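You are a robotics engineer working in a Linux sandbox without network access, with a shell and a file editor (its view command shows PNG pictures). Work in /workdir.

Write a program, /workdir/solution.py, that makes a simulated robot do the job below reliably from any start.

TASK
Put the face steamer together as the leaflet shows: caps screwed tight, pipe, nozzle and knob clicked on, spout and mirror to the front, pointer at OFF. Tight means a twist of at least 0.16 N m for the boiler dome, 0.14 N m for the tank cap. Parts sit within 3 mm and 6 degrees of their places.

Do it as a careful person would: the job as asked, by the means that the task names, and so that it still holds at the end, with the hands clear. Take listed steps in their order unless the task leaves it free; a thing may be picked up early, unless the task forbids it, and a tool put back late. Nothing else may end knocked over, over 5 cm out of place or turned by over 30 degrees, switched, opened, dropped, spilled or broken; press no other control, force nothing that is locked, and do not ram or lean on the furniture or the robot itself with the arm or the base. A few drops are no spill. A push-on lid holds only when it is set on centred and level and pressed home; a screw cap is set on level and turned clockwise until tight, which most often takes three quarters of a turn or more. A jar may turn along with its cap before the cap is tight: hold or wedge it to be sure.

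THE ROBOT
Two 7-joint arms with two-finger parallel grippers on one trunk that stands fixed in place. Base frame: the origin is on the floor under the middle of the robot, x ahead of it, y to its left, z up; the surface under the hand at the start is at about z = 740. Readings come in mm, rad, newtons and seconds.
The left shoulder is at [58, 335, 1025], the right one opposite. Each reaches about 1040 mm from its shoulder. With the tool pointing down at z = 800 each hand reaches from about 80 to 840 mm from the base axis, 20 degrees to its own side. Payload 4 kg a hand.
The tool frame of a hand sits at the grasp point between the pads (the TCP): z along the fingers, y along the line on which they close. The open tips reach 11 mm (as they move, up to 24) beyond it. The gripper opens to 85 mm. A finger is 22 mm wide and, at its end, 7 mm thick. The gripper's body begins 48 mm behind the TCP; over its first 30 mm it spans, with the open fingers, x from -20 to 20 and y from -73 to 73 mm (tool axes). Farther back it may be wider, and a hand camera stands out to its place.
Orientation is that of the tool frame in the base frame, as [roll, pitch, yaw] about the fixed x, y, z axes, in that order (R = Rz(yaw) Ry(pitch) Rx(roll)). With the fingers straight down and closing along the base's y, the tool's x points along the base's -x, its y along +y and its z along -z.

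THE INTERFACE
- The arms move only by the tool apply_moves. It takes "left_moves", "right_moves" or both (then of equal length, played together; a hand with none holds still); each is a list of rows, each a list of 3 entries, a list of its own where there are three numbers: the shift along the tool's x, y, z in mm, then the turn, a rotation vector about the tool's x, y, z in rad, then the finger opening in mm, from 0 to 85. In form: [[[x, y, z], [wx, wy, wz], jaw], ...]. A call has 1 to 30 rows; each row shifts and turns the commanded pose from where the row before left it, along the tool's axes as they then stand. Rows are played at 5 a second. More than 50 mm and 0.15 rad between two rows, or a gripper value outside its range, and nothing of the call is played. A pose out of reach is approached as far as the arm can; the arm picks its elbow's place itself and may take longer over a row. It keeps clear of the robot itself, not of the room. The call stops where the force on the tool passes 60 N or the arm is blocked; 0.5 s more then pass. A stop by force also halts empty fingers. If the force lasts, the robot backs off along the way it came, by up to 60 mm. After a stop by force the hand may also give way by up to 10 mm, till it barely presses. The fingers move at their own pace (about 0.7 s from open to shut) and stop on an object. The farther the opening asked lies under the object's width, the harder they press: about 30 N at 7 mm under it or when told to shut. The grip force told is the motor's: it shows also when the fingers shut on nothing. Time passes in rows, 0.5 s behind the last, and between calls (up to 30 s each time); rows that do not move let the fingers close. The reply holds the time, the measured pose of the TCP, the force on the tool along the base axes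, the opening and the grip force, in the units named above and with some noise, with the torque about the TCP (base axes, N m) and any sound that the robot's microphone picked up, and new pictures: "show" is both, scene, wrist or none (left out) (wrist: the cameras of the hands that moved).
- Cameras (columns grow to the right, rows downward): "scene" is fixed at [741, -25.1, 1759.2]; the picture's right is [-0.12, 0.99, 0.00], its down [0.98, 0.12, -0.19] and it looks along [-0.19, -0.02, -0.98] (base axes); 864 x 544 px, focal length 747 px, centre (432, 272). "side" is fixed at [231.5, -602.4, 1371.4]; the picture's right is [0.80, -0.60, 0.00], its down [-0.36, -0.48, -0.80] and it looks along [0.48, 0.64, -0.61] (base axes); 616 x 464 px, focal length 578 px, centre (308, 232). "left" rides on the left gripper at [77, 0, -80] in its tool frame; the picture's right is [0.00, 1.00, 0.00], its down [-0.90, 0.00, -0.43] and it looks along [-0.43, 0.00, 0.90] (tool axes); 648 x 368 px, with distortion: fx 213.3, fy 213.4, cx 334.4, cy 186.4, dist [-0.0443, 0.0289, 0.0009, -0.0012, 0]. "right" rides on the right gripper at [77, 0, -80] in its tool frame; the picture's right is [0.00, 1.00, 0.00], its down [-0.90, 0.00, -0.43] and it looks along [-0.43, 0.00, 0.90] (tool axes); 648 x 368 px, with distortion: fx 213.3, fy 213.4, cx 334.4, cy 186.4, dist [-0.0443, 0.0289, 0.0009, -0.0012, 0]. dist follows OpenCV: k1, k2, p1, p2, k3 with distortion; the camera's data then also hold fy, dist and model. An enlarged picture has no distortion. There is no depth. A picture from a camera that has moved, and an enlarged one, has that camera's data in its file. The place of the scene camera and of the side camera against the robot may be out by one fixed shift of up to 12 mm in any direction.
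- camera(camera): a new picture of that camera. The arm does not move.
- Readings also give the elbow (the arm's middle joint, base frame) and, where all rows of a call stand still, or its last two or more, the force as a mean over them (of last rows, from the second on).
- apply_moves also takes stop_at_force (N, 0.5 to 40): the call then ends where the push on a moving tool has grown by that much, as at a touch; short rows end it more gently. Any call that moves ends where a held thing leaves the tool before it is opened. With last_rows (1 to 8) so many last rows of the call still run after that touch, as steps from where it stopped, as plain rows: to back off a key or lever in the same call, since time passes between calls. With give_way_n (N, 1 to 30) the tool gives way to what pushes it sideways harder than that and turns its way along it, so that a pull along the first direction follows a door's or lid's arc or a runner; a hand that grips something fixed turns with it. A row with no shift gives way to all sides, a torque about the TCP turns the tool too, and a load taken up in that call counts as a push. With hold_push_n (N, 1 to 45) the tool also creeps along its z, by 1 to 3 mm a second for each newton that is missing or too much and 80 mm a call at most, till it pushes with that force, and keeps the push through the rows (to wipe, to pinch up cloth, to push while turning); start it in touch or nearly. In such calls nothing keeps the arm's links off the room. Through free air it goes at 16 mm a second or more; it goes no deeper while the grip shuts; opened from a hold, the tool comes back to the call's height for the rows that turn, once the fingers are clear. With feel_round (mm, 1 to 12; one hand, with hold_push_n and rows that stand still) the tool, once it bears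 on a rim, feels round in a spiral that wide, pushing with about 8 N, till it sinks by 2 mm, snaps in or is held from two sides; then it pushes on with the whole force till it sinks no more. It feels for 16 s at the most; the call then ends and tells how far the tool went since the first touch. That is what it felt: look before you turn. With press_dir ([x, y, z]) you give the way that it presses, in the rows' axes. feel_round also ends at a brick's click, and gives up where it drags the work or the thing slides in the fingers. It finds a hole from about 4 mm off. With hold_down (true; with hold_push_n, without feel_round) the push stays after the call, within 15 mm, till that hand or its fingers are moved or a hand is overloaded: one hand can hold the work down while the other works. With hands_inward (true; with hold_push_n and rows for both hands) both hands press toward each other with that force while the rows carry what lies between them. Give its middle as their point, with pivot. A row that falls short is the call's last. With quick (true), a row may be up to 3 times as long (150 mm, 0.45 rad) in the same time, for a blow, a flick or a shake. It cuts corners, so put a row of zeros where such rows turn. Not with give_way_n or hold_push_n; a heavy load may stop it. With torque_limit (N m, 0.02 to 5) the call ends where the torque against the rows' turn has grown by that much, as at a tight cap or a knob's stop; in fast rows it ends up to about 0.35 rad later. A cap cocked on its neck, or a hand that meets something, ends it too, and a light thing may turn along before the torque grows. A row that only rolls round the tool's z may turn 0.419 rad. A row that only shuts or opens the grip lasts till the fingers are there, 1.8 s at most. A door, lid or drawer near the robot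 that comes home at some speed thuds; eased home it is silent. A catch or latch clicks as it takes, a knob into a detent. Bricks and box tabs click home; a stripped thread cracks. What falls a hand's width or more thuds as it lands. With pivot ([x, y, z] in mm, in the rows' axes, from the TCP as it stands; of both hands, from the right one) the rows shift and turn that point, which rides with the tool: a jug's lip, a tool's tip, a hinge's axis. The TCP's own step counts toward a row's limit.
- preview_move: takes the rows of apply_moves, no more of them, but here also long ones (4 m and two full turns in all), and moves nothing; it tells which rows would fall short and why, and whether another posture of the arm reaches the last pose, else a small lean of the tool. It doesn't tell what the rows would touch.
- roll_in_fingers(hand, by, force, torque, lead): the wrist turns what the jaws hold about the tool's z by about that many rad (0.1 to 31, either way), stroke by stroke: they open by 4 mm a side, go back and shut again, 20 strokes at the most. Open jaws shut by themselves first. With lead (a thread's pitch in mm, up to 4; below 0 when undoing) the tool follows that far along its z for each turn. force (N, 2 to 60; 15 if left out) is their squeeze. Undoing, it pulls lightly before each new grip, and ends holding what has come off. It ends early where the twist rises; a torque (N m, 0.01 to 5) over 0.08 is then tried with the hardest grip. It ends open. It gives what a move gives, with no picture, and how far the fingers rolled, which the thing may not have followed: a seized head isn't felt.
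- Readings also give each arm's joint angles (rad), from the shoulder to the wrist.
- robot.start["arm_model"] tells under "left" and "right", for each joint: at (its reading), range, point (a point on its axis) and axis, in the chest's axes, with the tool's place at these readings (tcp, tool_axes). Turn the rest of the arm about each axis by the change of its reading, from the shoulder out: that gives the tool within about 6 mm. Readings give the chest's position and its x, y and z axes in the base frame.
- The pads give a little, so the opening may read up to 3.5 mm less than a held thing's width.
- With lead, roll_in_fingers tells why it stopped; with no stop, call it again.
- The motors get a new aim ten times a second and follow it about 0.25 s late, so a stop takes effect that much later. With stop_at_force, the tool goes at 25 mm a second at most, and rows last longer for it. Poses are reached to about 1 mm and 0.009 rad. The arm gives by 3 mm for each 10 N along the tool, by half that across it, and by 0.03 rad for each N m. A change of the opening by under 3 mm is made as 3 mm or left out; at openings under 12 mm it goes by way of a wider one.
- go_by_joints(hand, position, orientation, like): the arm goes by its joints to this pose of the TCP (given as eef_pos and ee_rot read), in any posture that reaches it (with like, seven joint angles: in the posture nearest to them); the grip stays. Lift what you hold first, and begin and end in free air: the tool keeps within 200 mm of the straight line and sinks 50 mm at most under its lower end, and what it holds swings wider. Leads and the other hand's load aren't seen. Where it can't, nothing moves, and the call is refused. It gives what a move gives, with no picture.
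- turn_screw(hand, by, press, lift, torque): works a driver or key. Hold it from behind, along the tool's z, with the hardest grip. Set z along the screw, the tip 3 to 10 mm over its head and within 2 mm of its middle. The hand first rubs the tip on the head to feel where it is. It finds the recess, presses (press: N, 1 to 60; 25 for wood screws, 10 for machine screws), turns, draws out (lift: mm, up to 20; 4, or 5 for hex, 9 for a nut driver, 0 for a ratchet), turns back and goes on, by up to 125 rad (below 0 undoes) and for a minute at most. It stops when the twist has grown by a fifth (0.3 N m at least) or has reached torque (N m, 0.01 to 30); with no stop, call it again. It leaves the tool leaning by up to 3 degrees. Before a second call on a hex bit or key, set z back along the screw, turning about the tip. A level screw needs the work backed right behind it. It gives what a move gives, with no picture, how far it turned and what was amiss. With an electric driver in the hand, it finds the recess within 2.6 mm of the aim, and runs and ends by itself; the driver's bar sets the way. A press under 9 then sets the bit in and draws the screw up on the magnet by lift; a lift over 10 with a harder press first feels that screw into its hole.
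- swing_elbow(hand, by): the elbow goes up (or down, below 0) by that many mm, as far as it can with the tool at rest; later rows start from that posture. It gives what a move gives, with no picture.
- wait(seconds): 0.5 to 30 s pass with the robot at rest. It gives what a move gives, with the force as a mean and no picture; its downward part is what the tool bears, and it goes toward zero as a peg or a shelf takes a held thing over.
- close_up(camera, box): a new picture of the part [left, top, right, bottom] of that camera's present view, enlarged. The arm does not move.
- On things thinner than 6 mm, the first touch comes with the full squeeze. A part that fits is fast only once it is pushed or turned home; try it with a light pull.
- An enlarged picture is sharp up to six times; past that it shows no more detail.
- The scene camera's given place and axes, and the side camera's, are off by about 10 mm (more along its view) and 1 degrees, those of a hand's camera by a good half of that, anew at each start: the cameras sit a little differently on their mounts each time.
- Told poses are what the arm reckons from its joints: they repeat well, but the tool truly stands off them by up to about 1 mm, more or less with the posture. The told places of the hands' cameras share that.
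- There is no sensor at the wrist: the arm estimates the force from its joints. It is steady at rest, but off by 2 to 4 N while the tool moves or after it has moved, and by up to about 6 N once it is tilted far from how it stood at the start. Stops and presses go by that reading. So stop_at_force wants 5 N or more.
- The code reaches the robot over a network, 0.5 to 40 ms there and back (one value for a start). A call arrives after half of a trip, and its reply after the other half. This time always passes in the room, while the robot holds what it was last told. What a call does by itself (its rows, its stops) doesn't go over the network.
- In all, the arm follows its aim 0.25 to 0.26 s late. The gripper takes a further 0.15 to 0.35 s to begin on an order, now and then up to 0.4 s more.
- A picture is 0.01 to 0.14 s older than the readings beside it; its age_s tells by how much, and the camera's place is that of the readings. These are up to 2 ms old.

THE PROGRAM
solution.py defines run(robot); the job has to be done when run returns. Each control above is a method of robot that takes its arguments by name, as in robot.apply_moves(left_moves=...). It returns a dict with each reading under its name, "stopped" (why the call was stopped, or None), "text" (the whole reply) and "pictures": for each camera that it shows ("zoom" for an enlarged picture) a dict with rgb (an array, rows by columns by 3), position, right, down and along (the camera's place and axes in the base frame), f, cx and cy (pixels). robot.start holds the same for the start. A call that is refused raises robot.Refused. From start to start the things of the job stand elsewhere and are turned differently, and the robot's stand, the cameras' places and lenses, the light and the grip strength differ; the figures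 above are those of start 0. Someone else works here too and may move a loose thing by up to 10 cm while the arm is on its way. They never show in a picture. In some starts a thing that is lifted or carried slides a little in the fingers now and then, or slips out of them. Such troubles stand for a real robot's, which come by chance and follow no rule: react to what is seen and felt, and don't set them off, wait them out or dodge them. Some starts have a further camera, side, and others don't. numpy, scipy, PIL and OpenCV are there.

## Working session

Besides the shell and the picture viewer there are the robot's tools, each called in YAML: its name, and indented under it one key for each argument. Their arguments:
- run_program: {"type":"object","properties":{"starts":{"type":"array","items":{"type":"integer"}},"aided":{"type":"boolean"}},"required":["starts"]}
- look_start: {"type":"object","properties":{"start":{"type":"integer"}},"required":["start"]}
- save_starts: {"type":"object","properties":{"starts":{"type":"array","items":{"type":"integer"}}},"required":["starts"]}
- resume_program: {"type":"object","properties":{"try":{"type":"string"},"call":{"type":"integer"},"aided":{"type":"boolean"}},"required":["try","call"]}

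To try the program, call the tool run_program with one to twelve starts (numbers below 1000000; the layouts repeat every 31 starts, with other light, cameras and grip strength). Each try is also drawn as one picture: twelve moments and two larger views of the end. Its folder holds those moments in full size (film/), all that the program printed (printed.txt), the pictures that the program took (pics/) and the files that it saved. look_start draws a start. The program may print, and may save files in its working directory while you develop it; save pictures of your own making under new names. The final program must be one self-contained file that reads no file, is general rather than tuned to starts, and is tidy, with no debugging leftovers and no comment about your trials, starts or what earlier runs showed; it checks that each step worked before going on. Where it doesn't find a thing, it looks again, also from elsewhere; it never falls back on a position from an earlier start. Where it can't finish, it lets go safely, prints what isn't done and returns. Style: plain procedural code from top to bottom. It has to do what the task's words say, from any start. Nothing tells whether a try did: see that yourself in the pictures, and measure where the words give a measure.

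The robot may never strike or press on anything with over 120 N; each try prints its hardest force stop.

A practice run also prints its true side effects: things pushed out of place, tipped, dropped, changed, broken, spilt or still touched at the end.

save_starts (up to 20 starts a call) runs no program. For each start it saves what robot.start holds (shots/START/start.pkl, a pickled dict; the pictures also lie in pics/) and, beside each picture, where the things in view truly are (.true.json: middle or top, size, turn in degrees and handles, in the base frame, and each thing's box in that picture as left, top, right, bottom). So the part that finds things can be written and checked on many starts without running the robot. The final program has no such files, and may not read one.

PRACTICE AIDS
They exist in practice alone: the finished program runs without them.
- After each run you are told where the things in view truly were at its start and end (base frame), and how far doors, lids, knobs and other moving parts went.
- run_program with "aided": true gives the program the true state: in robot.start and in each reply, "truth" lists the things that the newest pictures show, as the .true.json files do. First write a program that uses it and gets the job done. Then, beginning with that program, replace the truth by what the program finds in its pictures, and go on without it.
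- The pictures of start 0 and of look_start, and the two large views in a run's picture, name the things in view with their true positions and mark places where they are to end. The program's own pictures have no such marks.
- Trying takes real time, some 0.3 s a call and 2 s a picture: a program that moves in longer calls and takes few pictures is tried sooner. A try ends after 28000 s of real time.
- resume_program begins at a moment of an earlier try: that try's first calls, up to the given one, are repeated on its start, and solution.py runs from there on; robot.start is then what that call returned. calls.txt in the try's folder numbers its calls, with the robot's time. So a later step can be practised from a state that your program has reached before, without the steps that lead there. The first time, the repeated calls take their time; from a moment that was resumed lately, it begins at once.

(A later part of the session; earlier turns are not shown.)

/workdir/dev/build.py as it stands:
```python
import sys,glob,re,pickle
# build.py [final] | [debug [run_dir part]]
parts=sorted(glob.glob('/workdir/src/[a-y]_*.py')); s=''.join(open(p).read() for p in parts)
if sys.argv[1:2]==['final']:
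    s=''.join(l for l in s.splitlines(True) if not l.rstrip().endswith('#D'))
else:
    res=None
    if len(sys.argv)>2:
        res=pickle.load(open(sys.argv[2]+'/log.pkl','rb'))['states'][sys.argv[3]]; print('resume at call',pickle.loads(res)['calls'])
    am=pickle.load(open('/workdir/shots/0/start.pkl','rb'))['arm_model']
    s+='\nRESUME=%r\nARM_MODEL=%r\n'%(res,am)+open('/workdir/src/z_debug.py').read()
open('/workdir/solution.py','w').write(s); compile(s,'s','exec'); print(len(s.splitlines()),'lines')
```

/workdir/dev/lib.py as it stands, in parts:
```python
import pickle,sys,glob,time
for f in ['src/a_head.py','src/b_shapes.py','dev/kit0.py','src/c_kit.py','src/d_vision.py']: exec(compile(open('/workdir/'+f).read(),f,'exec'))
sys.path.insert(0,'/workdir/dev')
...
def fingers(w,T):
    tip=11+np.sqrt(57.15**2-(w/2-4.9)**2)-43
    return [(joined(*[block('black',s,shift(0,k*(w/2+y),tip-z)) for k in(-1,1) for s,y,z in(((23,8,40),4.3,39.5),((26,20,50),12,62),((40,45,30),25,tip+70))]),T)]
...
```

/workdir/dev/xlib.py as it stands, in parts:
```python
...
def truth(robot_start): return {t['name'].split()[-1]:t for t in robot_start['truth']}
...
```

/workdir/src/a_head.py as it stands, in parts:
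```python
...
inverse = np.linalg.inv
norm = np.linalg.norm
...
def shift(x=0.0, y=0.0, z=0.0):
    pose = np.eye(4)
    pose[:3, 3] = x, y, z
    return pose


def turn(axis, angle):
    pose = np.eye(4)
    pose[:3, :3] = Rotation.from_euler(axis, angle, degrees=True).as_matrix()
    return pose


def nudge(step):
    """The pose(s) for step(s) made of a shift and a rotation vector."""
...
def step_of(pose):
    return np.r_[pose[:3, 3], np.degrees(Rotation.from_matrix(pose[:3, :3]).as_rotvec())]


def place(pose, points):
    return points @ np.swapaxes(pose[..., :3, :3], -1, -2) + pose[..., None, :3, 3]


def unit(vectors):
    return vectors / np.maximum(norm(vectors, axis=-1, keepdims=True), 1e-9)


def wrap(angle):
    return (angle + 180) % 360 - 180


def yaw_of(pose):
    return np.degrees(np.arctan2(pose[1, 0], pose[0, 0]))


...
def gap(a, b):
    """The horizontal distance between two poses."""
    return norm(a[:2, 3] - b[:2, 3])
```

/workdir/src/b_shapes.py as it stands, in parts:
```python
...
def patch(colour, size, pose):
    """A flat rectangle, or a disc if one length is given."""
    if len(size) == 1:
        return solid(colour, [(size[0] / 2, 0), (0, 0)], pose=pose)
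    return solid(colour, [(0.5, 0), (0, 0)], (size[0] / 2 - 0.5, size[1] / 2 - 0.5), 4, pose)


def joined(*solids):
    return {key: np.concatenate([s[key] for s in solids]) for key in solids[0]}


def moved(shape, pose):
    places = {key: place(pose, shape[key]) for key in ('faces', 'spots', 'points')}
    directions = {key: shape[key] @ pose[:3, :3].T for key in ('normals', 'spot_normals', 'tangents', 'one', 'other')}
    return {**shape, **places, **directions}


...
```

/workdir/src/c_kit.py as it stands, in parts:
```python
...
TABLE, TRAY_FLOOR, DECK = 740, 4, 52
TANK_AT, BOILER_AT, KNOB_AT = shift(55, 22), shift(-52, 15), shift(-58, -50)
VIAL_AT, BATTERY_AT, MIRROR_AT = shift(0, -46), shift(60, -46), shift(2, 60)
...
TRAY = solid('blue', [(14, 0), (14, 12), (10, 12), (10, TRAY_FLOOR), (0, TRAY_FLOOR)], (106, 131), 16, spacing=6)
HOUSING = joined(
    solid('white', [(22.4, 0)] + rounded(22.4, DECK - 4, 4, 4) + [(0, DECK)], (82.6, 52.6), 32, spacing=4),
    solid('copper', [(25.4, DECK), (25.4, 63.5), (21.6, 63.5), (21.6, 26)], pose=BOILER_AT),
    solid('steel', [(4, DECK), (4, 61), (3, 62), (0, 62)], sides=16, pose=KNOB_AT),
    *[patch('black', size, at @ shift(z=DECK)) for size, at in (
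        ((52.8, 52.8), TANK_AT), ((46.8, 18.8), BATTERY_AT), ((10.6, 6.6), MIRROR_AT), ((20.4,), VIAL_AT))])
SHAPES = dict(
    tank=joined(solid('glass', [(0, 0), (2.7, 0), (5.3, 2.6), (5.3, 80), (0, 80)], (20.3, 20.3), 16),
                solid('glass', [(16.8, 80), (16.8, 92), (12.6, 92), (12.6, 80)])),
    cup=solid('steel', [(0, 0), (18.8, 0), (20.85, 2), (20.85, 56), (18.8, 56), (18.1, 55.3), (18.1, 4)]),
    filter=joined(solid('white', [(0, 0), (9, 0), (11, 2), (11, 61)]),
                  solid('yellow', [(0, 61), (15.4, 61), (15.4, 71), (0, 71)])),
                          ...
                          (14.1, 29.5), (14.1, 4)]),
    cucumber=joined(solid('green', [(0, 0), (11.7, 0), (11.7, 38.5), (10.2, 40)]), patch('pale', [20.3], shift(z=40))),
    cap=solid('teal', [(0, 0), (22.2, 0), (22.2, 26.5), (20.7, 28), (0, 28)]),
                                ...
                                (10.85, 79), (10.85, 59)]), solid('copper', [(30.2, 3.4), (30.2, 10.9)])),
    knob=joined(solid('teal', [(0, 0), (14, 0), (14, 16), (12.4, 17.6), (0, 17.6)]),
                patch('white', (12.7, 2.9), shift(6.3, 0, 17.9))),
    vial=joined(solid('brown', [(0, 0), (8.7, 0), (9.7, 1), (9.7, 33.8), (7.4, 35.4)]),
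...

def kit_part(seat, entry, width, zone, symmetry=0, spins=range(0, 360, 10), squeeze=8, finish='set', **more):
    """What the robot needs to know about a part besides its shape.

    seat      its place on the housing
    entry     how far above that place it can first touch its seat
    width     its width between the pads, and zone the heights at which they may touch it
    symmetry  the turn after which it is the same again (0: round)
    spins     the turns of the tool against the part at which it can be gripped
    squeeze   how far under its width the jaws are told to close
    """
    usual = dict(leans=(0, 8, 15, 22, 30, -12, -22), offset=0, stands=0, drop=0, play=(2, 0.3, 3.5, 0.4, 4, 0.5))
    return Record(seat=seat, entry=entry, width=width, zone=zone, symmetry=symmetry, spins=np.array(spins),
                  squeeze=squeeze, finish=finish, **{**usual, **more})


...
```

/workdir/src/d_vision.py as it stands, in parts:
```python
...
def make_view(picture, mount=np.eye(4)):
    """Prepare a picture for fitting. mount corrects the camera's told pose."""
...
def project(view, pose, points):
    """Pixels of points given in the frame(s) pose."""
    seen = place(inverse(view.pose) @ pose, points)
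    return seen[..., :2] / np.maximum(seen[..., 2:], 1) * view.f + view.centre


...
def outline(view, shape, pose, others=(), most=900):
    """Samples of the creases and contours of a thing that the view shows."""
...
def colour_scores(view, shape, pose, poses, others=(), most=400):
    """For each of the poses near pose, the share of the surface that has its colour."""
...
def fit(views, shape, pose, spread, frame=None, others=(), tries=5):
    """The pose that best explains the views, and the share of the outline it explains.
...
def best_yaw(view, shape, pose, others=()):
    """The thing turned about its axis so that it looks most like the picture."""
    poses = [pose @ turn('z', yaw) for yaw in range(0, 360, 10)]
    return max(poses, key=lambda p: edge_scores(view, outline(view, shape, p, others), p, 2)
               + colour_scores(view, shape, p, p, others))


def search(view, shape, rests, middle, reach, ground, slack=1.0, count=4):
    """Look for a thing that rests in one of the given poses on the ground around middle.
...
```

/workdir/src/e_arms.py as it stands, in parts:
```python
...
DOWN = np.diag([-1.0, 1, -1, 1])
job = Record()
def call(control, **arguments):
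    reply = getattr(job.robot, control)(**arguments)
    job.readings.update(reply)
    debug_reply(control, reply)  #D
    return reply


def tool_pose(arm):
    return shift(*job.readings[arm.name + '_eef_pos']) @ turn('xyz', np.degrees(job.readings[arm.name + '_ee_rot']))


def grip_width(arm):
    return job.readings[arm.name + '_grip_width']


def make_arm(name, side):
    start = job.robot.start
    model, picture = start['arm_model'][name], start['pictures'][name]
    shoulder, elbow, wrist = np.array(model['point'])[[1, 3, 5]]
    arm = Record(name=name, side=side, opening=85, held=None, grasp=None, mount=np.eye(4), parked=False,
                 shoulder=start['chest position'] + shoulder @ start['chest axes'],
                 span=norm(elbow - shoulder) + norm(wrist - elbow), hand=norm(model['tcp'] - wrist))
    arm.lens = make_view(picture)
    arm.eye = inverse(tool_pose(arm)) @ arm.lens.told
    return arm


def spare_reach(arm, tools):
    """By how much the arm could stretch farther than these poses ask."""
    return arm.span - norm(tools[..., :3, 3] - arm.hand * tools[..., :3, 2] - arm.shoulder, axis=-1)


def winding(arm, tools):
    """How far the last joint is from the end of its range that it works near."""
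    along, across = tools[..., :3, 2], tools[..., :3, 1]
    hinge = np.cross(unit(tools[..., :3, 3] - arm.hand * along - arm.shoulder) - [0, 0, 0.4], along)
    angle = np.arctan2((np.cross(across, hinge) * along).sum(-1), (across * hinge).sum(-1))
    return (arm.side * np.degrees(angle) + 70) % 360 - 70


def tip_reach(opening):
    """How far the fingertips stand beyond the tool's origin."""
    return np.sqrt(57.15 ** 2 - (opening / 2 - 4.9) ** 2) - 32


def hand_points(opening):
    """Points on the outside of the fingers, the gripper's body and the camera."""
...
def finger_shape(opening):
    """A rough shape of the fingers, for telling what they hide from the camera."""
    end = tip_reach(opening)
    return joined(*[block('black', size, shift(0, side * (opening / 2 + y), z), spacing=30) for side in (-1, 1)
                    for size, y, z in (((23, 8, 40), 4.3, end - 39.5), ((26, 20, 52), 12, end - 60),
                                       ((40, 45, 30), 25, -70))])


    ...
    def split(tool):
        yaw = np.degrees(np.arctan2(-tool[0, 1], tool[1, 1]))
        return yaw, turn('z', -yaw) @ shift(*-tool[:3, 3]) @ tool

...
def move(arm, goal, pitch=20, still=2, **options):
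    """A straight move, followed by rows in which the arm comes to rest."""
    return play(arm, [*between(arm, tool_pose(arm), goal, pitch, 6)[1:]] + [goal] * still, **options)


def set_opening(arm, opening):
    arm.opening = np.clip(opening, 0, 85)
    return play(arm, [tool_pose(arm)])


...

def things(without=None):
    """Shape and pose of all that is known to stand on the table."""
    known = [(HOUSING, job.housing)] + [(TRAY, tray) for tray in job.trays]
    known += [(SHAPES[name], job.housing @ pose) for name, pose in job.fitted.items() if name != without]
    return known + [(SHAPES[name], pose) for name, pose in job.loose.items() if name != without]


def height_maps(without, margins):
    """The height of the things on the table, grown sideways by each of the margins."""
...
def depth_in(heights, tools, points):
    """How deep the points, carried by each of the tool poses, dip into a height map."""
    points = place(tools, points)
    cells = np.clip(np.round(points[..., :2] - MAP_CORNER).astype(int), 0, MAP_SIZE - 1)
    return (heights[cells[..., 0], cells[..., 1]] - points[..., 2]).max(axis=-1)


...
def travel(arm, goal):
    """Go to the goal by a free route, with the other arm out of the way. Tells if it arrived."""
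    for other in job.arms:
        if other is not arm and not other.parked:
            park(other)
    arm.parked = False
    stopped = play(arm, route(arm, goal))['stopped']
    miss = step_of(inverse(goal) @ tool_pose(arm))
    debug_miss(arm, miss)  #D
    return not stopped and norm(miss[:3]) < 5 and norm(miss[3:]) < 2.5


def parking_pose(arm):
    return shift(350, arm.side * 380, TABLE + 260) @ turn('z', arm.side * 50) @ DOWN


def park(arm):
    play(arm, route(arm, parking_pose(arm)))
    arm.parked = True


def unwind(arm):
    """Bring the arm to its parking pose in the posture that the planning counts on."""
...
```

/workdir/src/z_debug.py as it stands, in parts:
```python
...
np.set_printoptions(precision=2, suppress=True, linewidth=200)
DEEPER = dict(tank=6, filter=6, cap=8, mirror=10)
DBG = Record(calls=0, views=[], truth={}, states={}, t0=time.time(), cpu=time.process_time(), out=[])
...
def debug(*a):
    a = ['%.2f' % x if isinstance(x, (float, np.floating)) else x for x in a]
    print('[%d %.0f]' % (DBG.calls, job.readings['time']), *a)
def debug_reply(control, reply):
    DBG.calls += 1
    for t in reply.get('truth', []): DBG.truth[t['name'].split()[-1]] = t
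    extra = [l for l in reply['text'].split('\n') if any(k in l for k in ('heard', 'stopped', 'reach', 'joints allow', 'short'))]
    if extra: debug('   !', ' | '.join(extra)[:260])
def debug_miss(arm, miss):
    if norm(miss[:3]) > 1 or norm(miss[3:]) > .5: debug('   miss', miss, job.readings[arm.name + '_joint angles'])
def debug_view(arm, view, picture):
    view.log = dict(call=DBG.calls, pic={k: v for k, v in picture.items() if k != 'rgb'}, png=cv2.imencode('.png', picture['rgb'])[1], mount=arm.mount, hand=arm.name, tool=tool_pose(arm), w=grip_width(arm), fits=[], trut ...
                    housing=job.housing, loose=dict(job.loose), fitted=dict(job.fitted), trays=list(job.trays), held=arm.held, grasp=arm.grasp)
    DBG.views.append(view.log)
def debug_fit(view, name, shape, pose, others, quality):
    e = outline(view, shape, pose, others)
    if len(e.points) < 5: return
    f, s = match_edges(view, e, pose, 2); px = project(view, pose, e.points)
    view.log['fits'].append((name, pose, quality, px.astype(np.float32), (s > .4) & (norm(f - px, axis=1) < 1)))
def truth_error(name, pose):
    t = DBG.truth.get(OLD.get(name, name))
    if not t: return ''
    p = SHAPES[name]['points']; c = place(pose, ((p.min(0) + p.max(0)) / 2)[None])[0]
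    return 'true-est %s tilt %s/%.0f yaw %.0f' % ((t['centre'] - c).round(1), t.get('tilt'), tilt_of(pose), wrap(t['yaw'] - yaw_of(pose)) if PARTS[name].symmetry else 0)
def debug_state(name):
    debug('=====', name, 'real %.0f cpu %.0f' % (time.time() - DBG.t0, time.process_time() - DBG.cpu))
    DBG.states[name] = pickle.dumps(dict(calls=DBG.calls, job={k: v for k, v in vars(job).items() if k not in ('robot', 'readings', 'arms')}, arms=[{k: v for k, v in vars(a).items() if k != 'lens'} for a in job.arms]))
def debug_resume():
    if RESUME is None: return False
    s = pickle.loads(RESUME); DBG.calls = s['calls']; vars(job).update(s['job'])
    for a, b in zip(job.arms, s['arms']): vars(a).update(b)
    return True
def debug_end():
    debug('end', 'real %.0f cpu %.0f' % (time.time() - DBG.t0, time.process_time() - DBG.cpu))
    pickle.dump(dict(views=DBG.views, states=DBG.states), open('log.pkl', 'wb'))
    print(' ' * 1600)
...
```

```bash
cd /workdir && python3 - <<'EOF'
def sub(p,old,new,cnt=1):
    s=open(p).read(); assert s.count(old)>=1,(p,old); open(p,'w').write(s.replace(old,new) if cnt==0 else s.replace(old,new,cnt))
k='src/c_kit.py'
sub(k,"[(0, 0), (18.8, 0), (20.85, 2), (20.85, 56), (18.8, 56), (18.1, 55.3), (18.1, 4)]","[(0, 0), (18.8, 0), (20.85, 2), (20.85, 55.9), (17.95, 55.3), (17.95, 4)]")
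sub(k,"[(0, 0), (11.7, 0), (11.7, 38.5), (10.2, 40)]), patch('pale', [20.3], shift(z=40))","[(0, 0), (11.6, 0), (11.6, 38.7), (10.5, 40)]), patch('pale', [21], shift(z=40))")
sub(k,"[(0, 0), (14, 0), (14, 16), (12.4, 17.6), (0, 17.6)]","[(0, 0.5), (14, 0.5), (14, 15.6), (12.5, 17.1), (0, 17.1)]")
sub(k,"(12.7, 2.9), shift(6.3, 0, 17.9)","(12.5, 2.9), shift(6.1, 0, 17.85)")
s=open(k).read()
s=s[:s.index("def kit_part")]+'''def kit_part(seat, entry, width, zone, symmetry=0, spins=range(0, 360, 10), **special):
    """What the robot needs to know about a part besides its shape.

    seat      its place on the housing
    entry     how far above that place it can first touch its seat
    width     its width between the pads, and zone the heights at which they may touch it
    symmetry  the turn after which it is the same again (0: round)
    spins     the turns of the tool against the part at which it can be gripped
    leans     the angles from the vertical at which the tool can take it
    offset    how far from its axis it is gripped
    squeeze   how far under its width the jaws are told to close
    play      how far it may slide and turn in the fingers
    stands    its height over the tray
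    likeness  the least score of a true sighting
    finish    whether it is only set in, dropped on, screwed or snapped
    rests     how far above its place it may come to rest before that
    press     the opening of the fingers that press it home, and the height at which they touch it
    """
    usual = dict(leans=(0, 8, 15, 22, 30, -12, -22), offset=0, squeeze=8, play=(2, 0.3, 3.5, 0.4, 4, 0.5),
                 stands=0, likeness=0.2, finish='set', rests=0, press=None)
    return Record(seat=seat, entry=entry, width=width, zone=zone, symmetry=symmetry, spins=np.array(spins),
                  **{**usual, **special})


# In the order of the leaflet. The housing's front is its -y side, and OFF lies along its x.
PARTS = dict(
    cup=kit_part(BOILER_AT @ shift(z=26), 37.5, 41.8, (40, 56), likeness=0.26),
    tank=kit_part(TANK_AT @ shift(z=32), 20, 51.6, (52, 80), 90, (0, 90, 180, 270), likeness=0.15),
    filter=kit_part(TANK_AT @ shift(z=63.5), 60.5, 31, (61.7, 71)),
    ring=kit_part(BOILER_AT @ shift(z=64), 18, 6.4, (2.8, 8), leans=(0,), offset=23, squeeze=6.4,
                  play=(1.5, 1, 1.5, 5, 5, 0.5), stands=7.5, finish='drop', rests=15.7, press=(45, 8.1)),
    basket=kit_part(BOILER_AT @ shift(z=61.7), 20.5, 42, (21.3, 31), likeness=0.25),
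    cucumber=kit_part(BOILER_AT @ shift(z=66), 27, 24, (28.5, 38.5), squeeze=2),
    dome=kit_part(BOILER_AT @ shift(z=52.7), 53.5, 60, (32, 56), finish='screw', rests=4.5),
    cap=kit_part(TANK_AT @ shift(z=112), 23, 44.6, (6, 26), likeness=0.25, finish='screw', rests=4.5),
    knob=kit_part(KNOB_AT @ shift(z=52.2), 10, 28, (3.5, 16), 360, play=(2, 0.3, 3, 0.4, 4, 4), likeness=0.18,
                  finish='snap', rests=3, press=(0, 17.8)),
    vial=kit_part(VIAL_AT @ shift(z=32), 20, 19.6, (22, 34), likeness=0.15),
    battery=kit_part(BATTERY_AT @ shift(z=26), 26, 45.6, (32, 55), 180, (90, 270)),
    pipe=kit_part(BOILER_AT @ shift(z=115.8), 16, 39.8, (14, 40), likeness=0.17, finish='snap', rests=6,
                  press=(29, 39.9)),
    nozzle=kit_part(BOILER_AT @ shift(z=155.8), 14, 42, (10, 34), 360,
                    [side + aside for side in (90, 270) for aside in range(-24, 25, 8)],
                    play=(2, 0.3, 3, 0.4, 4, 4), finish='snap', rests=6, press=(0, 43.1)),
    mirror=kit_part(MIRROR_AT @ shift(z=26), 26, 58, (113, 137), 360, (90, 270), play=(2, 0.3, 3, 2, 3, 1.5),
                    likeness=0.17))
'''
open(k,'w').write(s)

e='src/e_arms.py'
sub(e,"""    job.readings.update(reply)
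""","""    job.readings.update(reply)
    job.clicks += any(line.startswith('heard') and ('snap' in line or 'click' in line)
                      for line in reply['text'].splitlines())
""")
sub(e,"mount=np.eye(4), parked=False,\n","mount=np.eye(4), parked=False, failed=[],\n")
sub(e,"""    debug_miss(arm, miss)  #D
    return not stopped and norm(miss[:3]) < 5 and norm(miss[3:]) < 2.5
""","""    debug_miss(arm, miss)  #D
    return not stopped and norm(miss[:3]) < 5 and norm(miss[3:]) < 2.5


def over(tool, opening, height):
    \"\"\"The tool raised, if need be, until its lowest point is at that height.\"\"\"
    return shift(z=max(0, height - place(tool, hand_points(opening))[:, 2].min())) @ tool
""")
sub(e,'''def things(without=None):
    """Shape and pose of all that is known to stand on the table."""
    known = [(HOUSING, job.housing)] + [(TRAY, tray) for tray in job.trays]
    known += [(SHAPES[name], job.housing @ pose) for name, pose in job.fitted.items() if name != without]
    return known + [(SHAPES[name], pose) for name, pose in job.loose.items() if name != without]
''','''def fitted_poses():
    return {name: job.housing @ seat for name, seat in job.fitted.items()}


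def things(without=None):
    """Shape and pose of all that is known to stand on the table."""
    parts = [(SHAPES[name], pose) for name, pose in {**job.loose, **fitted_poses()}.items() if name != without]
    return [(HOUSING, job.housing)] + [(TRAY, tray) for tray in job.trays] + parts
''')
EOF
cat > src/f_looking.py <<'EOF'


# ---------------------------------------------------------------------------------- looking

class Unfinished(Exception):
    """The job cannot be carried on."""


def around(pose, radius, height=0):
    """The corners of an upright box round a pose."""
    return pose[:3, 3] + np.array([(x, y, z) for x in (-radius, radius) for y in (-radius, radius) for z in (0, height)])


def upright(pose):
    return shift(*pose[:3, 3]) @ turn('z', yaw_of(pose))


def turns(angles):
    return [turn('z', angle) for angle in angles]


def nearest_arm(pose):
    return min(job.arms, key=lambda arm: gap(pose, shift(*arm.shoulder)))


def look(arm, points):
    """An enlarged picture from the hand's camera that takes in the points."""
    tool, lens = tool_pose(arm), arm.lens
    lens.pose = tool @ arm.eye @ arm.mount
    pixels = np.clip(project(lens, np.eye(4), points.reshape(-1, 3)), 0, lens.size)
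    half = np.maximum(np.ptp(pixels, axis=0) / 2 + 6, 40)
    half = np.minimum(np.maximum(half, half[::-1] * [1, 0.55]), lens.size / 2)
    middle = np.clip((pixels.min(axis=0) + pixels.max(axis=0)) / 2, half, lens.size - half)
    box = np.r_[middle - half, middle + half].astype(int).tolist()
    picture = call('close_up', camera=arm.name, box=box)['pictures']['zoom']
    view = make_view(picture, arm.mount)
    view.blockers = [(finger_shape(grip_width(arm)), tool)]
    debug_view(arm, view, picture)  #D
    return view


def aim_camera(arm, target, distance, swing, lean=0):
    """Aim the hand's camera down at the target from that distance, or from as near as the arm gets."""
    outward = unit(np.r_[target[:2, 3] - arm.shoulder[:2], 0])
    yaw = np.degrees(np.arctan2(outward[1], outward[0])) + arm.side * swing
    tool = turn('z', yaw) @ turn('y', -lean) @ DOWN
    tool = shift(*target[:3, 3] - place(tool @ arm.eye, np.array([[0, 0.12, 1]]) * distance)[0]) @ tool
    tool = over(tool, 85, TABLE + 170)
    while spare_reach(arm, tool) < 25 and gap(tool, shift(*arm.shoulder)) > 300:
        tool = shift(*-5 * outward) @ tool
    if not arm.held and arm.opening < 85:
        set_opening(arm, 85)
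    travel(arm, tool)


def find_housing_and_trays():
    """A first, rough idea of where they stand, from the scene camera."""
    middle = np.array([600, 0])
    for _ in range(3):
        view = make_view(call('camera', camera='scene')['pictures']['scene'])
        score, housing = search(view, HOUSING, turns(range(0, 360, 20)), middle, 500, lambda pose: TABLE, 8, 6)[0]
        found = [housing]
        for tray_score, tray in search(view, TRAY, turns(range(0, 180, 15)), middle, 600, lambda pose: TABLE, 8, 8):
            if tray_score > 0.08 and all(gap(tray, other) > 200 for other in found):
                found.append(tray)
        debug('scene', score, len(found))  #D
        if score > 0.25 and len(found) >= 3:
            job.housing, *job.trays = [shift(z=TABLE - pose[2, 3]) @ upright(pose) for pose in found[:3]]
            return
        for arm in job.arms:
            move(arm, shift(-40, 40 * arm.side) @ tool_pose(arm))
    raise Unfinished('the housing and its two trays were not found')


def steamer_shape():
    """The housing together with the fitted parts that show well and sit exactly."""
    return joined(HOUSING, *[moved(SHAPES[name], seat) for name, seat in job.fitted.items()
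                             if name not in ('ring', 'cucumber', 'mirror')])


def search_housing(view, slack):
    """The housing's pose if the view shows it near where it was seen last, else None."""
    for reach, yaws in ((50, (-3, 3)), (140, range(-42, 43, 12))):
        found = search(view, steamer_shape(), turns(yaw_of(job.housing) + np.array(yaws)), job.housing[:2, 3], reach,
                       lambda pose: TABLE, slack, 3)
        debug('  search housing', reach, found[0][0] if found else None)  #D
        if found and found[0][0] > 0.22:
            return found[0][1]


def solve_mount(arm, views, housings):
    """Fit the camera's mount and the housing's pose to the sightings. Tells if they agree."""
    housing = housings[-1]
    seen = [inverse(view.pose) @ pose for view, pose in zip(views, housings)]

    def residuals(x):
        errors = [step_of(inverse(housing @ nudge(x[6:])) @ view.told @ nudge(x[:6]) @ pose)
                  for view, pose in zip(views, seen)]
        found = housing @ nudge(x[6:])
        return np.r_[(errors / np.array([0.5, 0.5, 0.5, 0.15, 0.15, 0.1])).ravel(),
                     x[:6] / [6, 6, 6, 0.7, 0.7, 0.7], (found[2, 3] - TABLE) / 0.7, found[:2, 2] / 0.001]

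    for _ in range(2):
        x = least_squares(residuals, np.zeros(12), loss='soft_l1', f_scale=2).x
        arm.mount, job.housing = nudge(x[:6]), upright(housing @ nudge(x[6:]))
        for k, view in enumerate(views):
            view.pose = view.told @ arm.mount
            seen[k] = inverse(view.pose) @ fit([view], HOUSING, job.housing, [1.5, 1.5, 1.5, 0.5, 0.5, 0.5])[0]
    debug('mount', step_of(arm.mount), 'housing', step_of(job.housing), 'residual', abs(residuals(x)).max())  #D
    return abs(residuals(x)).max() < 5


def calibrate(arm):
    """Work out how the camera really sits on the hand, from four views of the housing."""
    stations = [(300, 15, 0), (240, 15, 20), (230, 95, 0), (230, 165, 0), (260, 60, 12), (260, 140, 0)]
    views, housings = [], []
    for distance, swing, lean in stations * 3:
        aim_camera(arm, job.housing @ shift(z=DECK), distance, swing, lean)
        view = look(arm, around(job.housing @ shift(z=DECK), 125, 40))
        housing = search_housing(view, 7)
        if housing is None:
            housing = search_housing(view := look(arm, around(job.housing, 260)), 7)
        if housing is not None:
            views.append(view)
            housings.append(housing)
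            job.housing = shift(z=TABLE - housing[2, 3]) @ upright(housing)
        if len(views) == 4:
            if solve_mount(arm, views, housings):
                return
            views, housings, arm.mount = [], [], np.eye(4)
            job.housing = shift(z=TABLE - housing[2, 3]) @ upright(housing)
    raise Unfinished(f'the {arm.name} camera does not find the housing')


def refit_housing(view, others):
    """Correct the housing's pose by a close view of it. Tells if it still stands there."""
    shape = steamer_shape()
    pose, quality = fit([view], shape, job.housing, [0.8, 0.8, 0.5, 0.05, 0.05, 0.2],
                        job.housing @ shift(z=DECK), others, tries=2)
    debug_fit(view, 'housing', shape, pose, others, quality)  #D
    debug('  housing %.2f' % quality, step_of(inverse(job.housing) @ pose))  #D
    if quality > 0.25:
        job.housing = upright(pose)
    return quality > 0.25


def find_housing(arm):
    """Look for the housing from higher up, when it is not where it stood."""
    for swing in (15, 80, 140):
        aim_camera(arm, job.housing @ shift(z=DECK), 380, swing)
        housing = search_housing(look(arm, around(job.housing, 230, 100)), 0.5)
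        if housing is not None:
            job.housing = upright(housing)
            return True
    return False


def share_in_sight(view, shape, pose, others):
    """How much of a thing's outline is neither hidden nor out of the picture."""
    whole = outline(Record(**{**vars(view), 'margin': np.inf, 'blockers': []}), shape, pose, most=300)
    return outline(view, shape, pose, others, 300).weights.sum() / max(whole.weights.sum(), 1)


def refit(view, name, pose, spread=(2, 2, 0.5, 0.1, 0.1, 3)):
    """Fit a standing part near a pose. Returns its pose and how well it looks like the part."""
    shape, others = SHAPES[name], things(name)
    spread = np.array(spread) * [1, 1, 1, 1, 1, PARTS[name].symmetry > 0]
    pose, quality = fit([view], shape, pose, spread, shift(*pose[:3, 3]), others, tries=3)
    debug_fit(view, name, shape, pose, others, quality)  #D
    return pose, quality * colour_scores(view, shape, pose, pose, others)


def sightings(view, name, middle, reach):
    """Places in the view where the part may stand, as (score, name, pose)."""
    part, shape = PARTS[name], SHAPES[name]
    yaws = range(0, part.symmetry, 20) if part.symmetry and name != 'knob' else [0]
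    found = []
    for score, pose in search(view, shape, [shift(z=part.stands) @ rest for rest in turns(yaws)], middle, reach, ground, 0.5):
        if score > 0.05 and name == 'knob':
            pose, score = refit(view, name, best_yaw(view, shape, pose), [1, 1, 0.5, 0, 0, 5])
        if score > part.likeness and share_in_sight(view, shape, pose, ()) > 0.5:
            found.append((score, name, pose))
    return found


def has_room(name, pose, others):
    """Whether a part can stand at pose beside the other parts."""
    def radius(name):
        return np.ptp(SHAPES[name]['points'], axis=0)[:2].min() / 2

    return all(gap(pose, at) > 0.8 * (radius(name) + radius(other)) for other, at in others.items() if other != name)


def missing_parts():
    return [name for name in PARTS if name not in job.loose and name not in job.fitted]


def update_parts(view, middle, reach):
    """Check the loose parts that should show in the view, and look for those that are missing."""
    found, doubtful, unseen = [], missing_parts(), {}
    for name, pose in job.loose.items():
        if share_in_sight(view, SHAPES[name], pose, things(name)) < 0.6:
            unseen[name] = pose
            if norm(pose[:2, 3] - middle) < reach + 100:
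                doubtful.append(name)
            continue
        pose, score = refit(view, name, pose)
        if score > PARTS[name].likeness:
            found.append((score, name, pose))
        else:
            debug('missing', name, score)  #D
            doubtful.append(name)
    found += [entry for name in doubtful for entry in sightings(view, name, middle, reach)]
    seen = {}
    for score, name, pose in sorted(found, key=lambda entry: -entry[0]):
        if name not in seen and has_room(name, pose, {**fitted_poses(), **seen}) and gap(pose, unseen.get(name, pose)) < 115:
            if name not in job.loose or gap(pose, job.loose[name]) > 4: debug('found', name, score, pose[:3, 3], yaw_of(pose), truth_error(name, pose))  #D
            seen[name] = pose
    job.loose = {**{name: pose for name, pose in unseen.items() if has_room(name, pose, seen)}, **seen}
    job.last_seen.update(job.loose)


def survey(spot, swing=10, lean=3):
    """Look down on a spot of the table and note where the trays and parts round it stand."""
    arm, middle = nearest_arm(spot), spot[:2, 3]
    spot = shift(*middle, TABLE)
    aim_camera(arm, spot, 370, swing, lean)
    view = look(arm, around(spot, 185, 40))
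    for number, tray in enumerate(job.trays):
        if gap(tray, spot) < 50:
            found = search(view, TRAY, turns(yaw_of(tray) + np.array([-3, 3])), tray[:2, 3], 110, lambda pose: TABLE, 0.5, 2)
            if found and found[0][0] > 0.1:
                job.trays[number] = found[0][1]
    update_parts(view, middle, 175)
    if 'mirror' in missing_parts():
        update_parts(look(arm, around(spot, 185, 160)), middle, 175)


def find_parts(names):
    """Look over the trays and the table, from several sides, until the parts' places are known."""
    near = job.last_seen.get(names[0], job.trays[0])
    trays = sorted(job.trays, key=lambda tray: gap(tray, near))
    spots = trays + ([near, job.housing @ shift(y=-170)] if names[0] in job.last_seen else [])
    for swing, lean in ((10, 3), (70, 0), (30, 20)):
        for spot in spots:
            if any(name not in job.loose for name in names):
                survey(spot, swing, lean)
EOF
cat > src/g_job.py <<'EOF'


# --------------------------------------------------------------------------------- planning

def height_of(name, pose):
    """The z of the part's highest point."""
    return place(pose, SHAPES[name]['points'])[:, 2].max()


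def grip_frame(arm, part, spin):
    """The middle of the grip in the part's frame, with y along the line of closing."""
    return turn('z', spin) @ shift(0, arm.side * part.offset, np.mean(part.zone))


def grasp_of(arm, part, spin, lean):
    """The tool's pose in the part's frame."""
    beyond = (np.ptp(part.zone) / 2 - 8 * abs(np.sin(np.radians(lean)))) / np.cos(np.radians(lean))
    return grip_frame(arm, part, spin) @ turn('y', -lean) @ DOWN @ shift(z=beyond - tip_reach(part.width))


def tool_costs(arm, tools, rise, opening, maps):
    """How awkward tool poses are that are come down to from rise above; inf if impossible."""
    spare = np.minimum(spare_reach(arm, tools), spare_reach(arm, shift(z=rise) @ tools))
    wound, points = winding(arm, tools), hand_points(opening)
    costs = np.interp(spare, [5, 20, 50], [5, 1, 0]) + np.interp(wound, [-10, 10, 60, 140, 240], [6, 0, 0, 2, 5])
    for heights, cost in zip(maps, (np.inf, 6, 1.5)):
        costs = costs + np.where(depth_in(heights, tools, points) > 0, cost, 0)
    for failed in arm.failed:
        costs = costs + 5 * np.exp(-(((tools - failed) * [2.7, 2.7, 2.7, 0.01]) ** 2).sum(axis=(-1, -2)))
    far_edge = max(place(pose, shape['points'])[:, 0].max() for shape, pose in things())
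    points = place(tools, points)
    unseen = ((points[..., 0] > far_edge + 10) & (points[..., 2] < TABLE + 170)).any(axis=-1)
    return np.where((spare < 5) | (wound < -10) | (wound > 240) | unseen, np.inf, costs)


def direct_plan(name, source, target, entry, maps):
    """The easiest way for one hand to take the part from source to target."""
    part, plans = PARTS[name], []
    turned = part.spins[None, :] - part.spins[:, None]
    same = turned % (part.symmetry or 1) == 0
    lift, dropped = max(TABLE + 75 - source[2, 3], 40), part.rests * (entry > 0)
    for arm in job.arms:
        for lean in part.leans:
            grasps = np.array([grasp_of(arm, part, spin, lean) for spin in part.spins])
            takes, puts = source @ grasps, shift(z=dropped) @ target @ grasps
            put_costs = tool_costs(arm, puts, entry + 25 - dropped, part.width + 8, maps)
            if part.finish == 'screw' and entry:
                put_costs = put_costs + sum(np.isinf(np.roll(put_costs, k)) / abs(k) for k in range(-6, 7) if k)
            costs = (tool_costs(arm, takes, lift, part.width + 12, maps)[:, None] + put_costs
                     + abs(winding(arm, takes)[:, None] - winding(arm, puts)) / 100
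                     + np.where(same, abs(lean) / 10, np.inf))
            take, put = np.unravel_index(costs.argmin(), costs.shape)
            plans.append(Record(cost=costs[take, put], arm=arm, lean=lean, spin=part.spins[take], grasp=grasps[take],
                                turned=turn('z', turned[take, put]), source=source, stage=None))
    return min(plans, key=lambda plan: plan.cost)


def stage_poses(name):
    """Poses on the free table in front of the housing where the part can be taken anew."""
    spots = [job.housing @ shift(x, -150) for x in (0, -50, 50)]
    spot = max(spots, key=lambda s: min([100] + [gap(s, p) for other, p in job.loose.items() if other != name]))
    return [shift(*spot[:2, 3], TABLE) @ rest for rest in turns(range(0, PARTS[name].symmetry or 1, 30))]


def make_plan(name):
    """How to bring a part to its seat: directly, or by way of the table for a better grip."""
    part, source, maps = PARTS[name], job.loose[name], height_maps(name, (2, 5, 10))
    seat = job.housing @ part.seat
    plans = [direct_plan(name, source, seat, part.entry, maps)]
    if plans[0].cost > 10 and name != 'mirror':
        for stage in stage_poses(name):
            plan = direct_plan(name, source, stage, 0, maps)
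            plan.cost += 6 + direct_plan(name, stage, seat, part.entry, maps).cost
            plan.stage = stage
            plans.append(plan)
    plan = min(plans, key=lambda plan: plan.cost)
    if plan.cost == np.inf:
        raise Unfinished(f'no hand can bring the {name} to its place')
    debug('plan', name, plan.arm.name, 'cost %.1f' % plan.cost, 'lean', plan.lean, 'spin', plan.spin, 'turned', round(yaw_of(plan.turned)), 'staged' * (plan.stage is not None))  #D
    return plan


# ------------------------------------------------------------------------- taking and giving

def holding(arm):
    width = PARTS[arm.held].width
    return max(width - 5, 4.5) < grip_width(arm) < width + 3


def held_pose(arm):
    return tool_pose(arm) @ inverse(arm.grasp)


def bring_to(arm, pose, **options):
    """Move straight until the held part has that pose."""
    return move(arm, pose @ arm.grasp, **options)


def let_go(arm, name, pose):
    """Open the fingers a little and draw them up off the part, which stands at pose."""
    set_opening(arm, max(PARTS[name].width + 9, 16))
    arm.held = None
    move(arm, over(tool_pose(arm), arm.opening, height_of(name, pose) + 14))


def grip(arm, name, pose, grasp):
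    """Come down on the part from just above it and close the fingers. Tells if they hold it."""
    part, tool = PARTS[name], pose @ grasp
    arm.opening = part.width + 12
    move(arm, over(tool, arm.opening, height_of(name, pose) + 6), still=3)
    if move(arm, tool, pitch=5, stop_at_force=9)['stopped']:
        arm.failed.append(tool)
        return False
    set_opening(arm, part.width - part.squeeze)
    found = inverse(pose) @ tool_pose(arm)
    arm.held, arm.grasp = name, found @ shift(y=found[:3, 1] @ (grasp - found)[:3, 3])
    debug('  grip', grip_width(arm), job.readings[arm.name + '_grip_force'], step_of(inverse(tool) @ tool_pose(arm)))  #D
    return holding(arm)


def take(name):
    """Look, plan and pick the part up. Returns the plan, or None if the part is not in the hand."""
    find_parts([name])
    if name not in job.loose:
        raise Unfinished(f'the {name} was not found')
    plan, pose = make_plan(name), job.loose[name]
    arm = plan.arm
    tallest = max(height_of(other, at) for other, at in job.loose.items() if other in (name, 'tank', 'dome', 'filter'))
    arm.opening = 85
    high = over(pose @ plan.grasp, 85, max(tallest + 15, height_of(name, pose) + 45))
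    travel(arm, shift(*-25 * unit(np.r_[high[:2, 3] - arm.shoulder[:2], 0])) @ high)
    update_parts(look(arm, around(pose, 95, max(50, np.ptp(SHAPES[name]['points'][:, 2])))), pose[:2, 3], 110)
    if name not in job.loose or gap(job.loose[name], pose) > 20:
        return None

    plan, pose = make_plan(name), job.loose[name]
    if plan.arm is not arm:
        return None
    arm.opening = max(PARTS[name].width + 12, 40)
    if not travel(arm, over(pose @ plan.grasp, arm.opening, height_of(name, pose) + 14)):
        arm.failed.append(pose @ plan.grasp)
        return None
    pose, score = refit(look(arm, place(pose, SHAPES[name]['points']) + [[[-15, -15, 0]], [[15, 15, 0]]]), name, pose)
    debug('  hover %.2f' % score, step_of(inverse(job.loose[name]) @ pose), truth_error(name, pose))  #D
    if score < 0.8 * PARTS[name].likeness:
        del job.loose[name]
        return None

    job.loose[name] = plan.source = pose
    if grip(arm, name, pose, plan.grasp):
        move(arm, shift(z=28) @ tool_pose(arm), pitch=9, still=0)
        if holding(arm):
            del job.loose[name]
            return plan
    let_go(arm, name, pose)


def measure_grip(arm, plan, target, entry):
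    """See how the part sits in the fingers. Returns the view, which also shows the target."""
    name, pose = arm.held, held_pose(arm)
    part, shape = PARTS[name], SHAPES[name]
    view = look(arm, np.vstack([place(pose, shape['points']), around(shift(z=entry) @ target, 45)]))
    frame = pose @ grip_frame(arm, part, plan.spin)
    steady, steady_quality = fit([view], shape, pose, np.minimum(part.play, [0.3, 0.3, 0.15, 1, 1, 1]), frame, tries=0)
    slid, quality = fit([view], shape, pose, part.play, frame, tries=6)
    debug('  held %.2f/%.2f' % (steady_quality, quality), step_of(inverse(frame) @ steady @ inverse(pose) @ frame), step_of(inverse(frame) @ slid @ inverse(pose) @ frame), 'w', grip_width(arm))  #D
    pose, quality = (slid, quality) if quality > steady_quality + 0.06 else (steady, steady_quality)
    debug_fit(view, name, shape, pose, (), quality)  #D
    debug('      ', truth_error(name, pose))  #D
    if quality > 0.25:
        arm.grasp = inverse(pose) @ tool_pose(arm)
    return view


def set_down(arm, plan, target):
    """Stand the held part at target, on the table or where it came from."""
    name = arm.held
    if holding(arm):
        travel(arm, shift(z=35) @ target @ arm.grasp)
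    if holding(arm):
        measure_grip(arm, plan, target, 0)
        bring_to(arm, shift(z=20) @ target)
        bring_to(arm, shift(z=-1) @ target, pitch=3, stop_at_force=7)
        job.loose[name] = job.last_seen[name] = target
        let_go(arm, name, target)
    else:
        job.last_seen[name], arm.held = tool_pose(arm), None


def seat_of(name, plan, height=0.0):
    return shift(z=height) @ job.housing @ PARTS[name].seat @ plan.turned


def line_up(arm, plan):
    """Hold the part just over its seat, by sight. Tells if it got there."""
    name = arm.held
    part = PARTS[name]
    for _ in range(5):
        if not holding(arm):
            return False
        view = measure_grip(arm, plan, seat_of(name, plan), part.entry)
        if not refit_housing(view, [(SHAPES[name], held_pose(arm))]):
            if not find_housing(arm) or not travel(arm, seat_of(name, plan, part.entry + 20) @ arm.grasp):
                return False
            continue
        off = step_of(inverse(seat_of(name, plan, part.entry + 5)) @ held_pose(arm))
        bring_to(arm, seat_of(name, plan, part.entry + 5) @ debug_offset(name), pitch=8)
        if norm(off[:2]) < 2 + 9 * (name in OFFSET) and norm(off[3:]) < 2 and abs(off[2]) < 5:
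            return True
    return False


def insert(arm, plan):
    """Lower the held part into its seat. Tells if it went in as far as it goes by itself."""
    name = arm.held
    part = PARTS[name]

    def height():
        return held_pose(arm)[2, 3] - seat_of(name, plan)[2, 3]

    if not travel(arm, seat_of(name, plan, part.entry + 20) @ arm.grasp):
        return False
    for _ in range(4):
        if not line_up(arm, plan):
            return False
        debug('  aim', step_of(inverse(seat_of(name, plan)) @ held_pose(arm)))  #D
        depth = {'drop': part.rests, 'screw': part.rests - 2}.get(part.finish, -1.5)
        depth -= DEEPER.get(name, 0)  #D
        bring_to(arm, seat_of(name, plan, depth) @ debug_offset(name), pitch=4, stop_at_force=8)
        debug('  down', step_of(inverse(seat_of(name, plan)) @ held_pose(arm)), job.readings[arm.name + '_wrist_force'])  #D
        if holding(arm) and height() > part.rests + 3 + DEEPER.get(name, 0) and part.finish != 'drop':
            down = (-tool_pose(arm)[2, :3]).tolist()
            reply = play(arm, [tool_pose(arm)] * 2, hold_push_n=8, feel_round=4, press_dir=down)
            debug('  felt', step_of(inverse(seat_of(name, plan)) @ held_pose(arm)), [l for l in reply['text'].splitlines() if 'fe' in l])  #D
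        if holding(arm) and height() < part.rests + 3 + DEEPER.get(name, 0):
            return True
        move(arm, shift(z=part.entry + 5 - height()) @ tool_pose(arm), pitch=6)
    return False


# -------------------------------------------------------------------------------- fastening

TIGHTENING_TORQUE, THREAD_PITCH = 0.3, 3


def screw_on(arm, plan):
    """Turn the held cap clockwise, stroke by stroke. Tells if it has become tight.

    It is tight when two strokes running end on the twist, or when the fingers have turned
    twice as far as the thread goes.
    """
    name = arm.held
    part, seat = PARTS[name], seat_of(name, plan)
    start, thread = held_pose(arm)[2, 3] - seat[2, 3], 360 * part.rests / THREAD_PITCH

    def tool_at(angle, turned):
        return shift(z=max(start - THREAD_PITCH * turned / 360, 0) - 0.5) @ seat @ turn('z', angle) @ arm.grasp

    def room(direction):
        tools = np.array([tool_at(direction * angle, thread) for angle in range(7, 176, 7)])
        free = tool_costs(arm, tools, 0, part.width + 9, height_maps(name, (2, 4, 6))) < np.inf
        return direction * 7 * np.r_[free & (winding(arm, tools) > 0), False].argmin()

    low, high = room(-1), room(1)
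    angle = turned = stops = 0
    for _ in range(40):
        if angle > low:
            stroke = [tool_at(a, turned + angle - a) for a in range(angle - 7, low - 1, -7)]
            stopped = play(arm, stroke, torque_limit=TIGHTENING_TORQUE)['stopped']
            reached = wrap(yaw_of(inverse(seat) @ held_pose(arm)))
            stops = 1 + stops * (angle - reached < 35) if stopped else 0
            turned, angle = turned + angle - reached, 7 * round(reached / 7)
            debug('  stroke', (low, high), 'turned %.0f' % turned, 'z %.1f' % (held_pose(arm)[2, 3] - seat[2, 3]), job.readings[arm.name + '_wrist_torque'], job.readings[arm.name + '_wrist_force'], grip_width(arm))  #D
        if (stops >= 2 and turned > thread / 2) or turned > 2 * thread:
            debug_screw(arm, tool_at, angle, turned, part)  #D
            return True
        if stops >= 4:
            break
        set_opening(arm, part.width + 9)
        back = min(high, max(low + 56, angle) if stops else low + 175)
        play(arm, [tool_at(a, turned) for a in [*range(angle, back, 7), back, back]])
        set_opening(arm, part.width - part.squeeze)
        angle = back
    return False


def press_home(arm, name, plan, force):
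    """Press down on a part that lies on its seat, with the tips of the fingers."""
    (opening, height), seat = PARTS[name].press, seat_of(name, plan)
    edge = shift(-10 * np.sign(plan.lean), 0, -tip_reach(opening))
    tool = seat @ turn('z', plan.spin) @ shift(z=height) @ turn('y', -plan.lean) @ DOWN @ edge
    above = over(tool, opening, height_of(name, seat) + PARTS[name].rests + 4)
    arm.opening = opening
    move(arm, above, still=4)
    move(arm, shift(z=-force * 0.35) @ tool, pitch=2.5, stop_at_force=force)
    debug('  press', step_of(inverse(tool) @ tool_pose(arm)), job.readings[arm.name + '_wrist_force'])  #D
    move(arm, shift(z=6) @ above, still=0)
    set_opening(arm, 70)


def sits_right(name, off):
    slack = 1.3 if name == 'cucumber' else 1
    return norm(off[:2]) < 2.5 * slack and abs(off[2]) < 2.8 * slack and norm(off[3:5]) < 4.5 * slack and abs(off[5]) < 4


def check_seat(arm, name, plan):
    """Look at the part on its seat, if need be from another side too.

    Returns its pose, or None if it is not there, and whether it sits right.
    """
    part, shape, seen = PARTS[name], SHAPES[name], None
    for swing in (None, 20, 100):
        if swing:
            aim_camera(arm, seat_of(name, plan, part.entry), 190, swing)
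        seat = seat_of(name, plan)
        view = look(arm, np.vstack([place(seat, shape['points']), around(shift(z=part.entry) @ seat, 50)]))
        refit_housing(view, [(shape, seat)])
        seat = seat_of(name, plan)
        home, home_score = refit(view, name, seat, [0.5, 0.5, 0.7, 1, 1, 3])
        raised, score = refit(view, name, shift(z=7) @ seat, [1.5, 1.5, 4, 4, 4, 4])
        debug('  check %.2f/%.2f' % (home_score, score), step_of(inverse(seat) @ home), step_of(inverse(seat) @ raised), truth_error(name, seat))  #D
        pose, score = (raised, score) if score > 1.15 * home_score else (home, home_score)
        if score > 0.7 * part.likeness:
            seen = pose
            if sits_right(name, step_of(inverse(seat) @ pose)):
                return pose, True
    return seen, False


def finish(arm, plan):
    """Fasten the inserted part and let go of it. Tells if it then sits right."""
    name, clicks = arm.held, plan.clicks
    part = PARTS[name]
    if part.finish == 'screw' and not screw_on(arm, plan):
        let_go(arm, name, seat_of(name, plan))
        raise Unfinished(f'the {name} does not screw down')
    let_go(arm, name, seat_of(name, plan, part.rests))
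    for force in (30, 40, 40):
        if part.finish == 'drop' or (part.finish == 'snap' and job.clicks == clicks):
            if force > 30: travel(arm, over(seat_of(name, plan) @ plan.grasp, arm.opening, height_of(name, seat_of(name, plan, 20))))
            press_home(arm, name, plan, 8 if part.finish == 'drop' else force)
        pose, right = check_seat(arm, name, plan)
        if right and (part.finish != 'snap' or job.clicks > clicks):
            job.fitted[name] = part.seat @ plan.turned
            return True
        if part.press is None or pose is None:
            break
    if pose is not None:
        if part.finish in ('screw', 'drop') or job.clicks > clicks:
            job.loose[name] = pose
            raise Unfinished(f'the {name} does not sit right')
        job.loose[name] = pose
    job.last_seen[name] = job.housing
    return False


def assemble(name):
    """Fit one part, taking it anew as often as it is lost or found out of place."""
    for arm in job.arms:
        arm.failed = []
    for _ in range(12):
        plan = take(name)
        if plan is None:
            continue
        arm, plan.clicks = plan.arm, job.clicks
        if plan.stage is not None:
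            set_down(arm, plan, plan.stage @ plan.turned)
        elif not insert(arm, plan):
            arm.failed.append(seat_of(name, plan) @ plan.grasp)
            set_down(arm, plan, plan.source)
        elif finish(arm, plan):
            return
    raise Unfinished(f'the {name} could not be fitted')


def prepare():
    """Find the housing, the trays and the parts, and calibrate the hands' cameras."""
    if debug_resume(): return  #D
    for arm in job.arms:
        unwind(arm)
    find_housing_and_trays()
    for arm in job.arms:
        calibrate(arm)
        survey(min(job.trays, key=lambda tray: gap(tray, shift(*arm.shoulder))))
    find_parts(list(PARTS))


def run(robot):
    vars(job).update(robot=robot, readings=dict(robot.start), housing=None, trays=[], loose={}, fitted={},
                     last_seen={}, clicks=0)
    job.arms = [make_arm('left', 1), make_arm('right', -1)]
    try:
        prepare()
        for name in PARTS:
            if name in job.fitted: continue  #D
            debug_state(name)  #D
            assemble(name)
            print(f'The {name} is in place.')
    except Unfinished as reason:
        print(f'Stopped: {reason}. Not fitted:', ', '.join(name for name in PARTS if name not in job.fitted))
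    for arm in job.arms:
        if not arm.parked:
            park(arm)
    debug_end()  #D
EOF
python3 - <<'EOF'
p='/workdir/src/z_debug.py'; s=open(p).read()
s=s.replace("DEEPER = dict(tank=6, filter=6, cap=8, mirror=10)","""DEEPER = dict(mirror=10)
OFFSET = dict()
SCREW_TEST = True
def debug_offset(name): return shift(*OFFSET.get(name, (0, 0)))
def debug_screw(arm, tool_at, angle, turned, part):
    if not SCREW_TEST: return
    def report(tag):
        call('camera', camera='scene'); r = job.readings
        debug('   screw', tag, 'hand %.1f' % yaw_of(tool_pose(arm)), 'part', DBG.truth[arm.held]['yaw'], DBG.truth[arm.held]['centre'], 'housing', DBG.truth['housing']['yaw'], r[arm.name + '_wrist_torque'])
    report('stop')
    set_opening(arm, part.width + 9); play(arm, [tool_at(a, turned) for a in range(angle, angle + 36, 7)]); set_opening(arm, part.width - part.squeeze); report('regrip')
    for a in (31, 27, 23, 16, 9, 2):
        play(arm, [tool_at(angle + a, turned)] * 4); report(a)
    for a in (6, 10, 14, 21, 14, 7, 0):
        play(arm, [tool_at(angle + a, turned)] * 4); report(a)""")
s=s.replace("""    extra = [l for l in reply['text'].split('\\n') if any(k in l for k in ('heard', 'stopped', 'reach', 'joints allow', 'short'))]""","""    extra = [l.split('; the commanded')[0] for l in reply['text'].split('\\n') if any(k in l for k in ('heard', 'stopped', 'reach', 'short'))]""")
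open(p,'w').write(s)
EOF
python3 dev/build.py
```

```text
1385 lines
```

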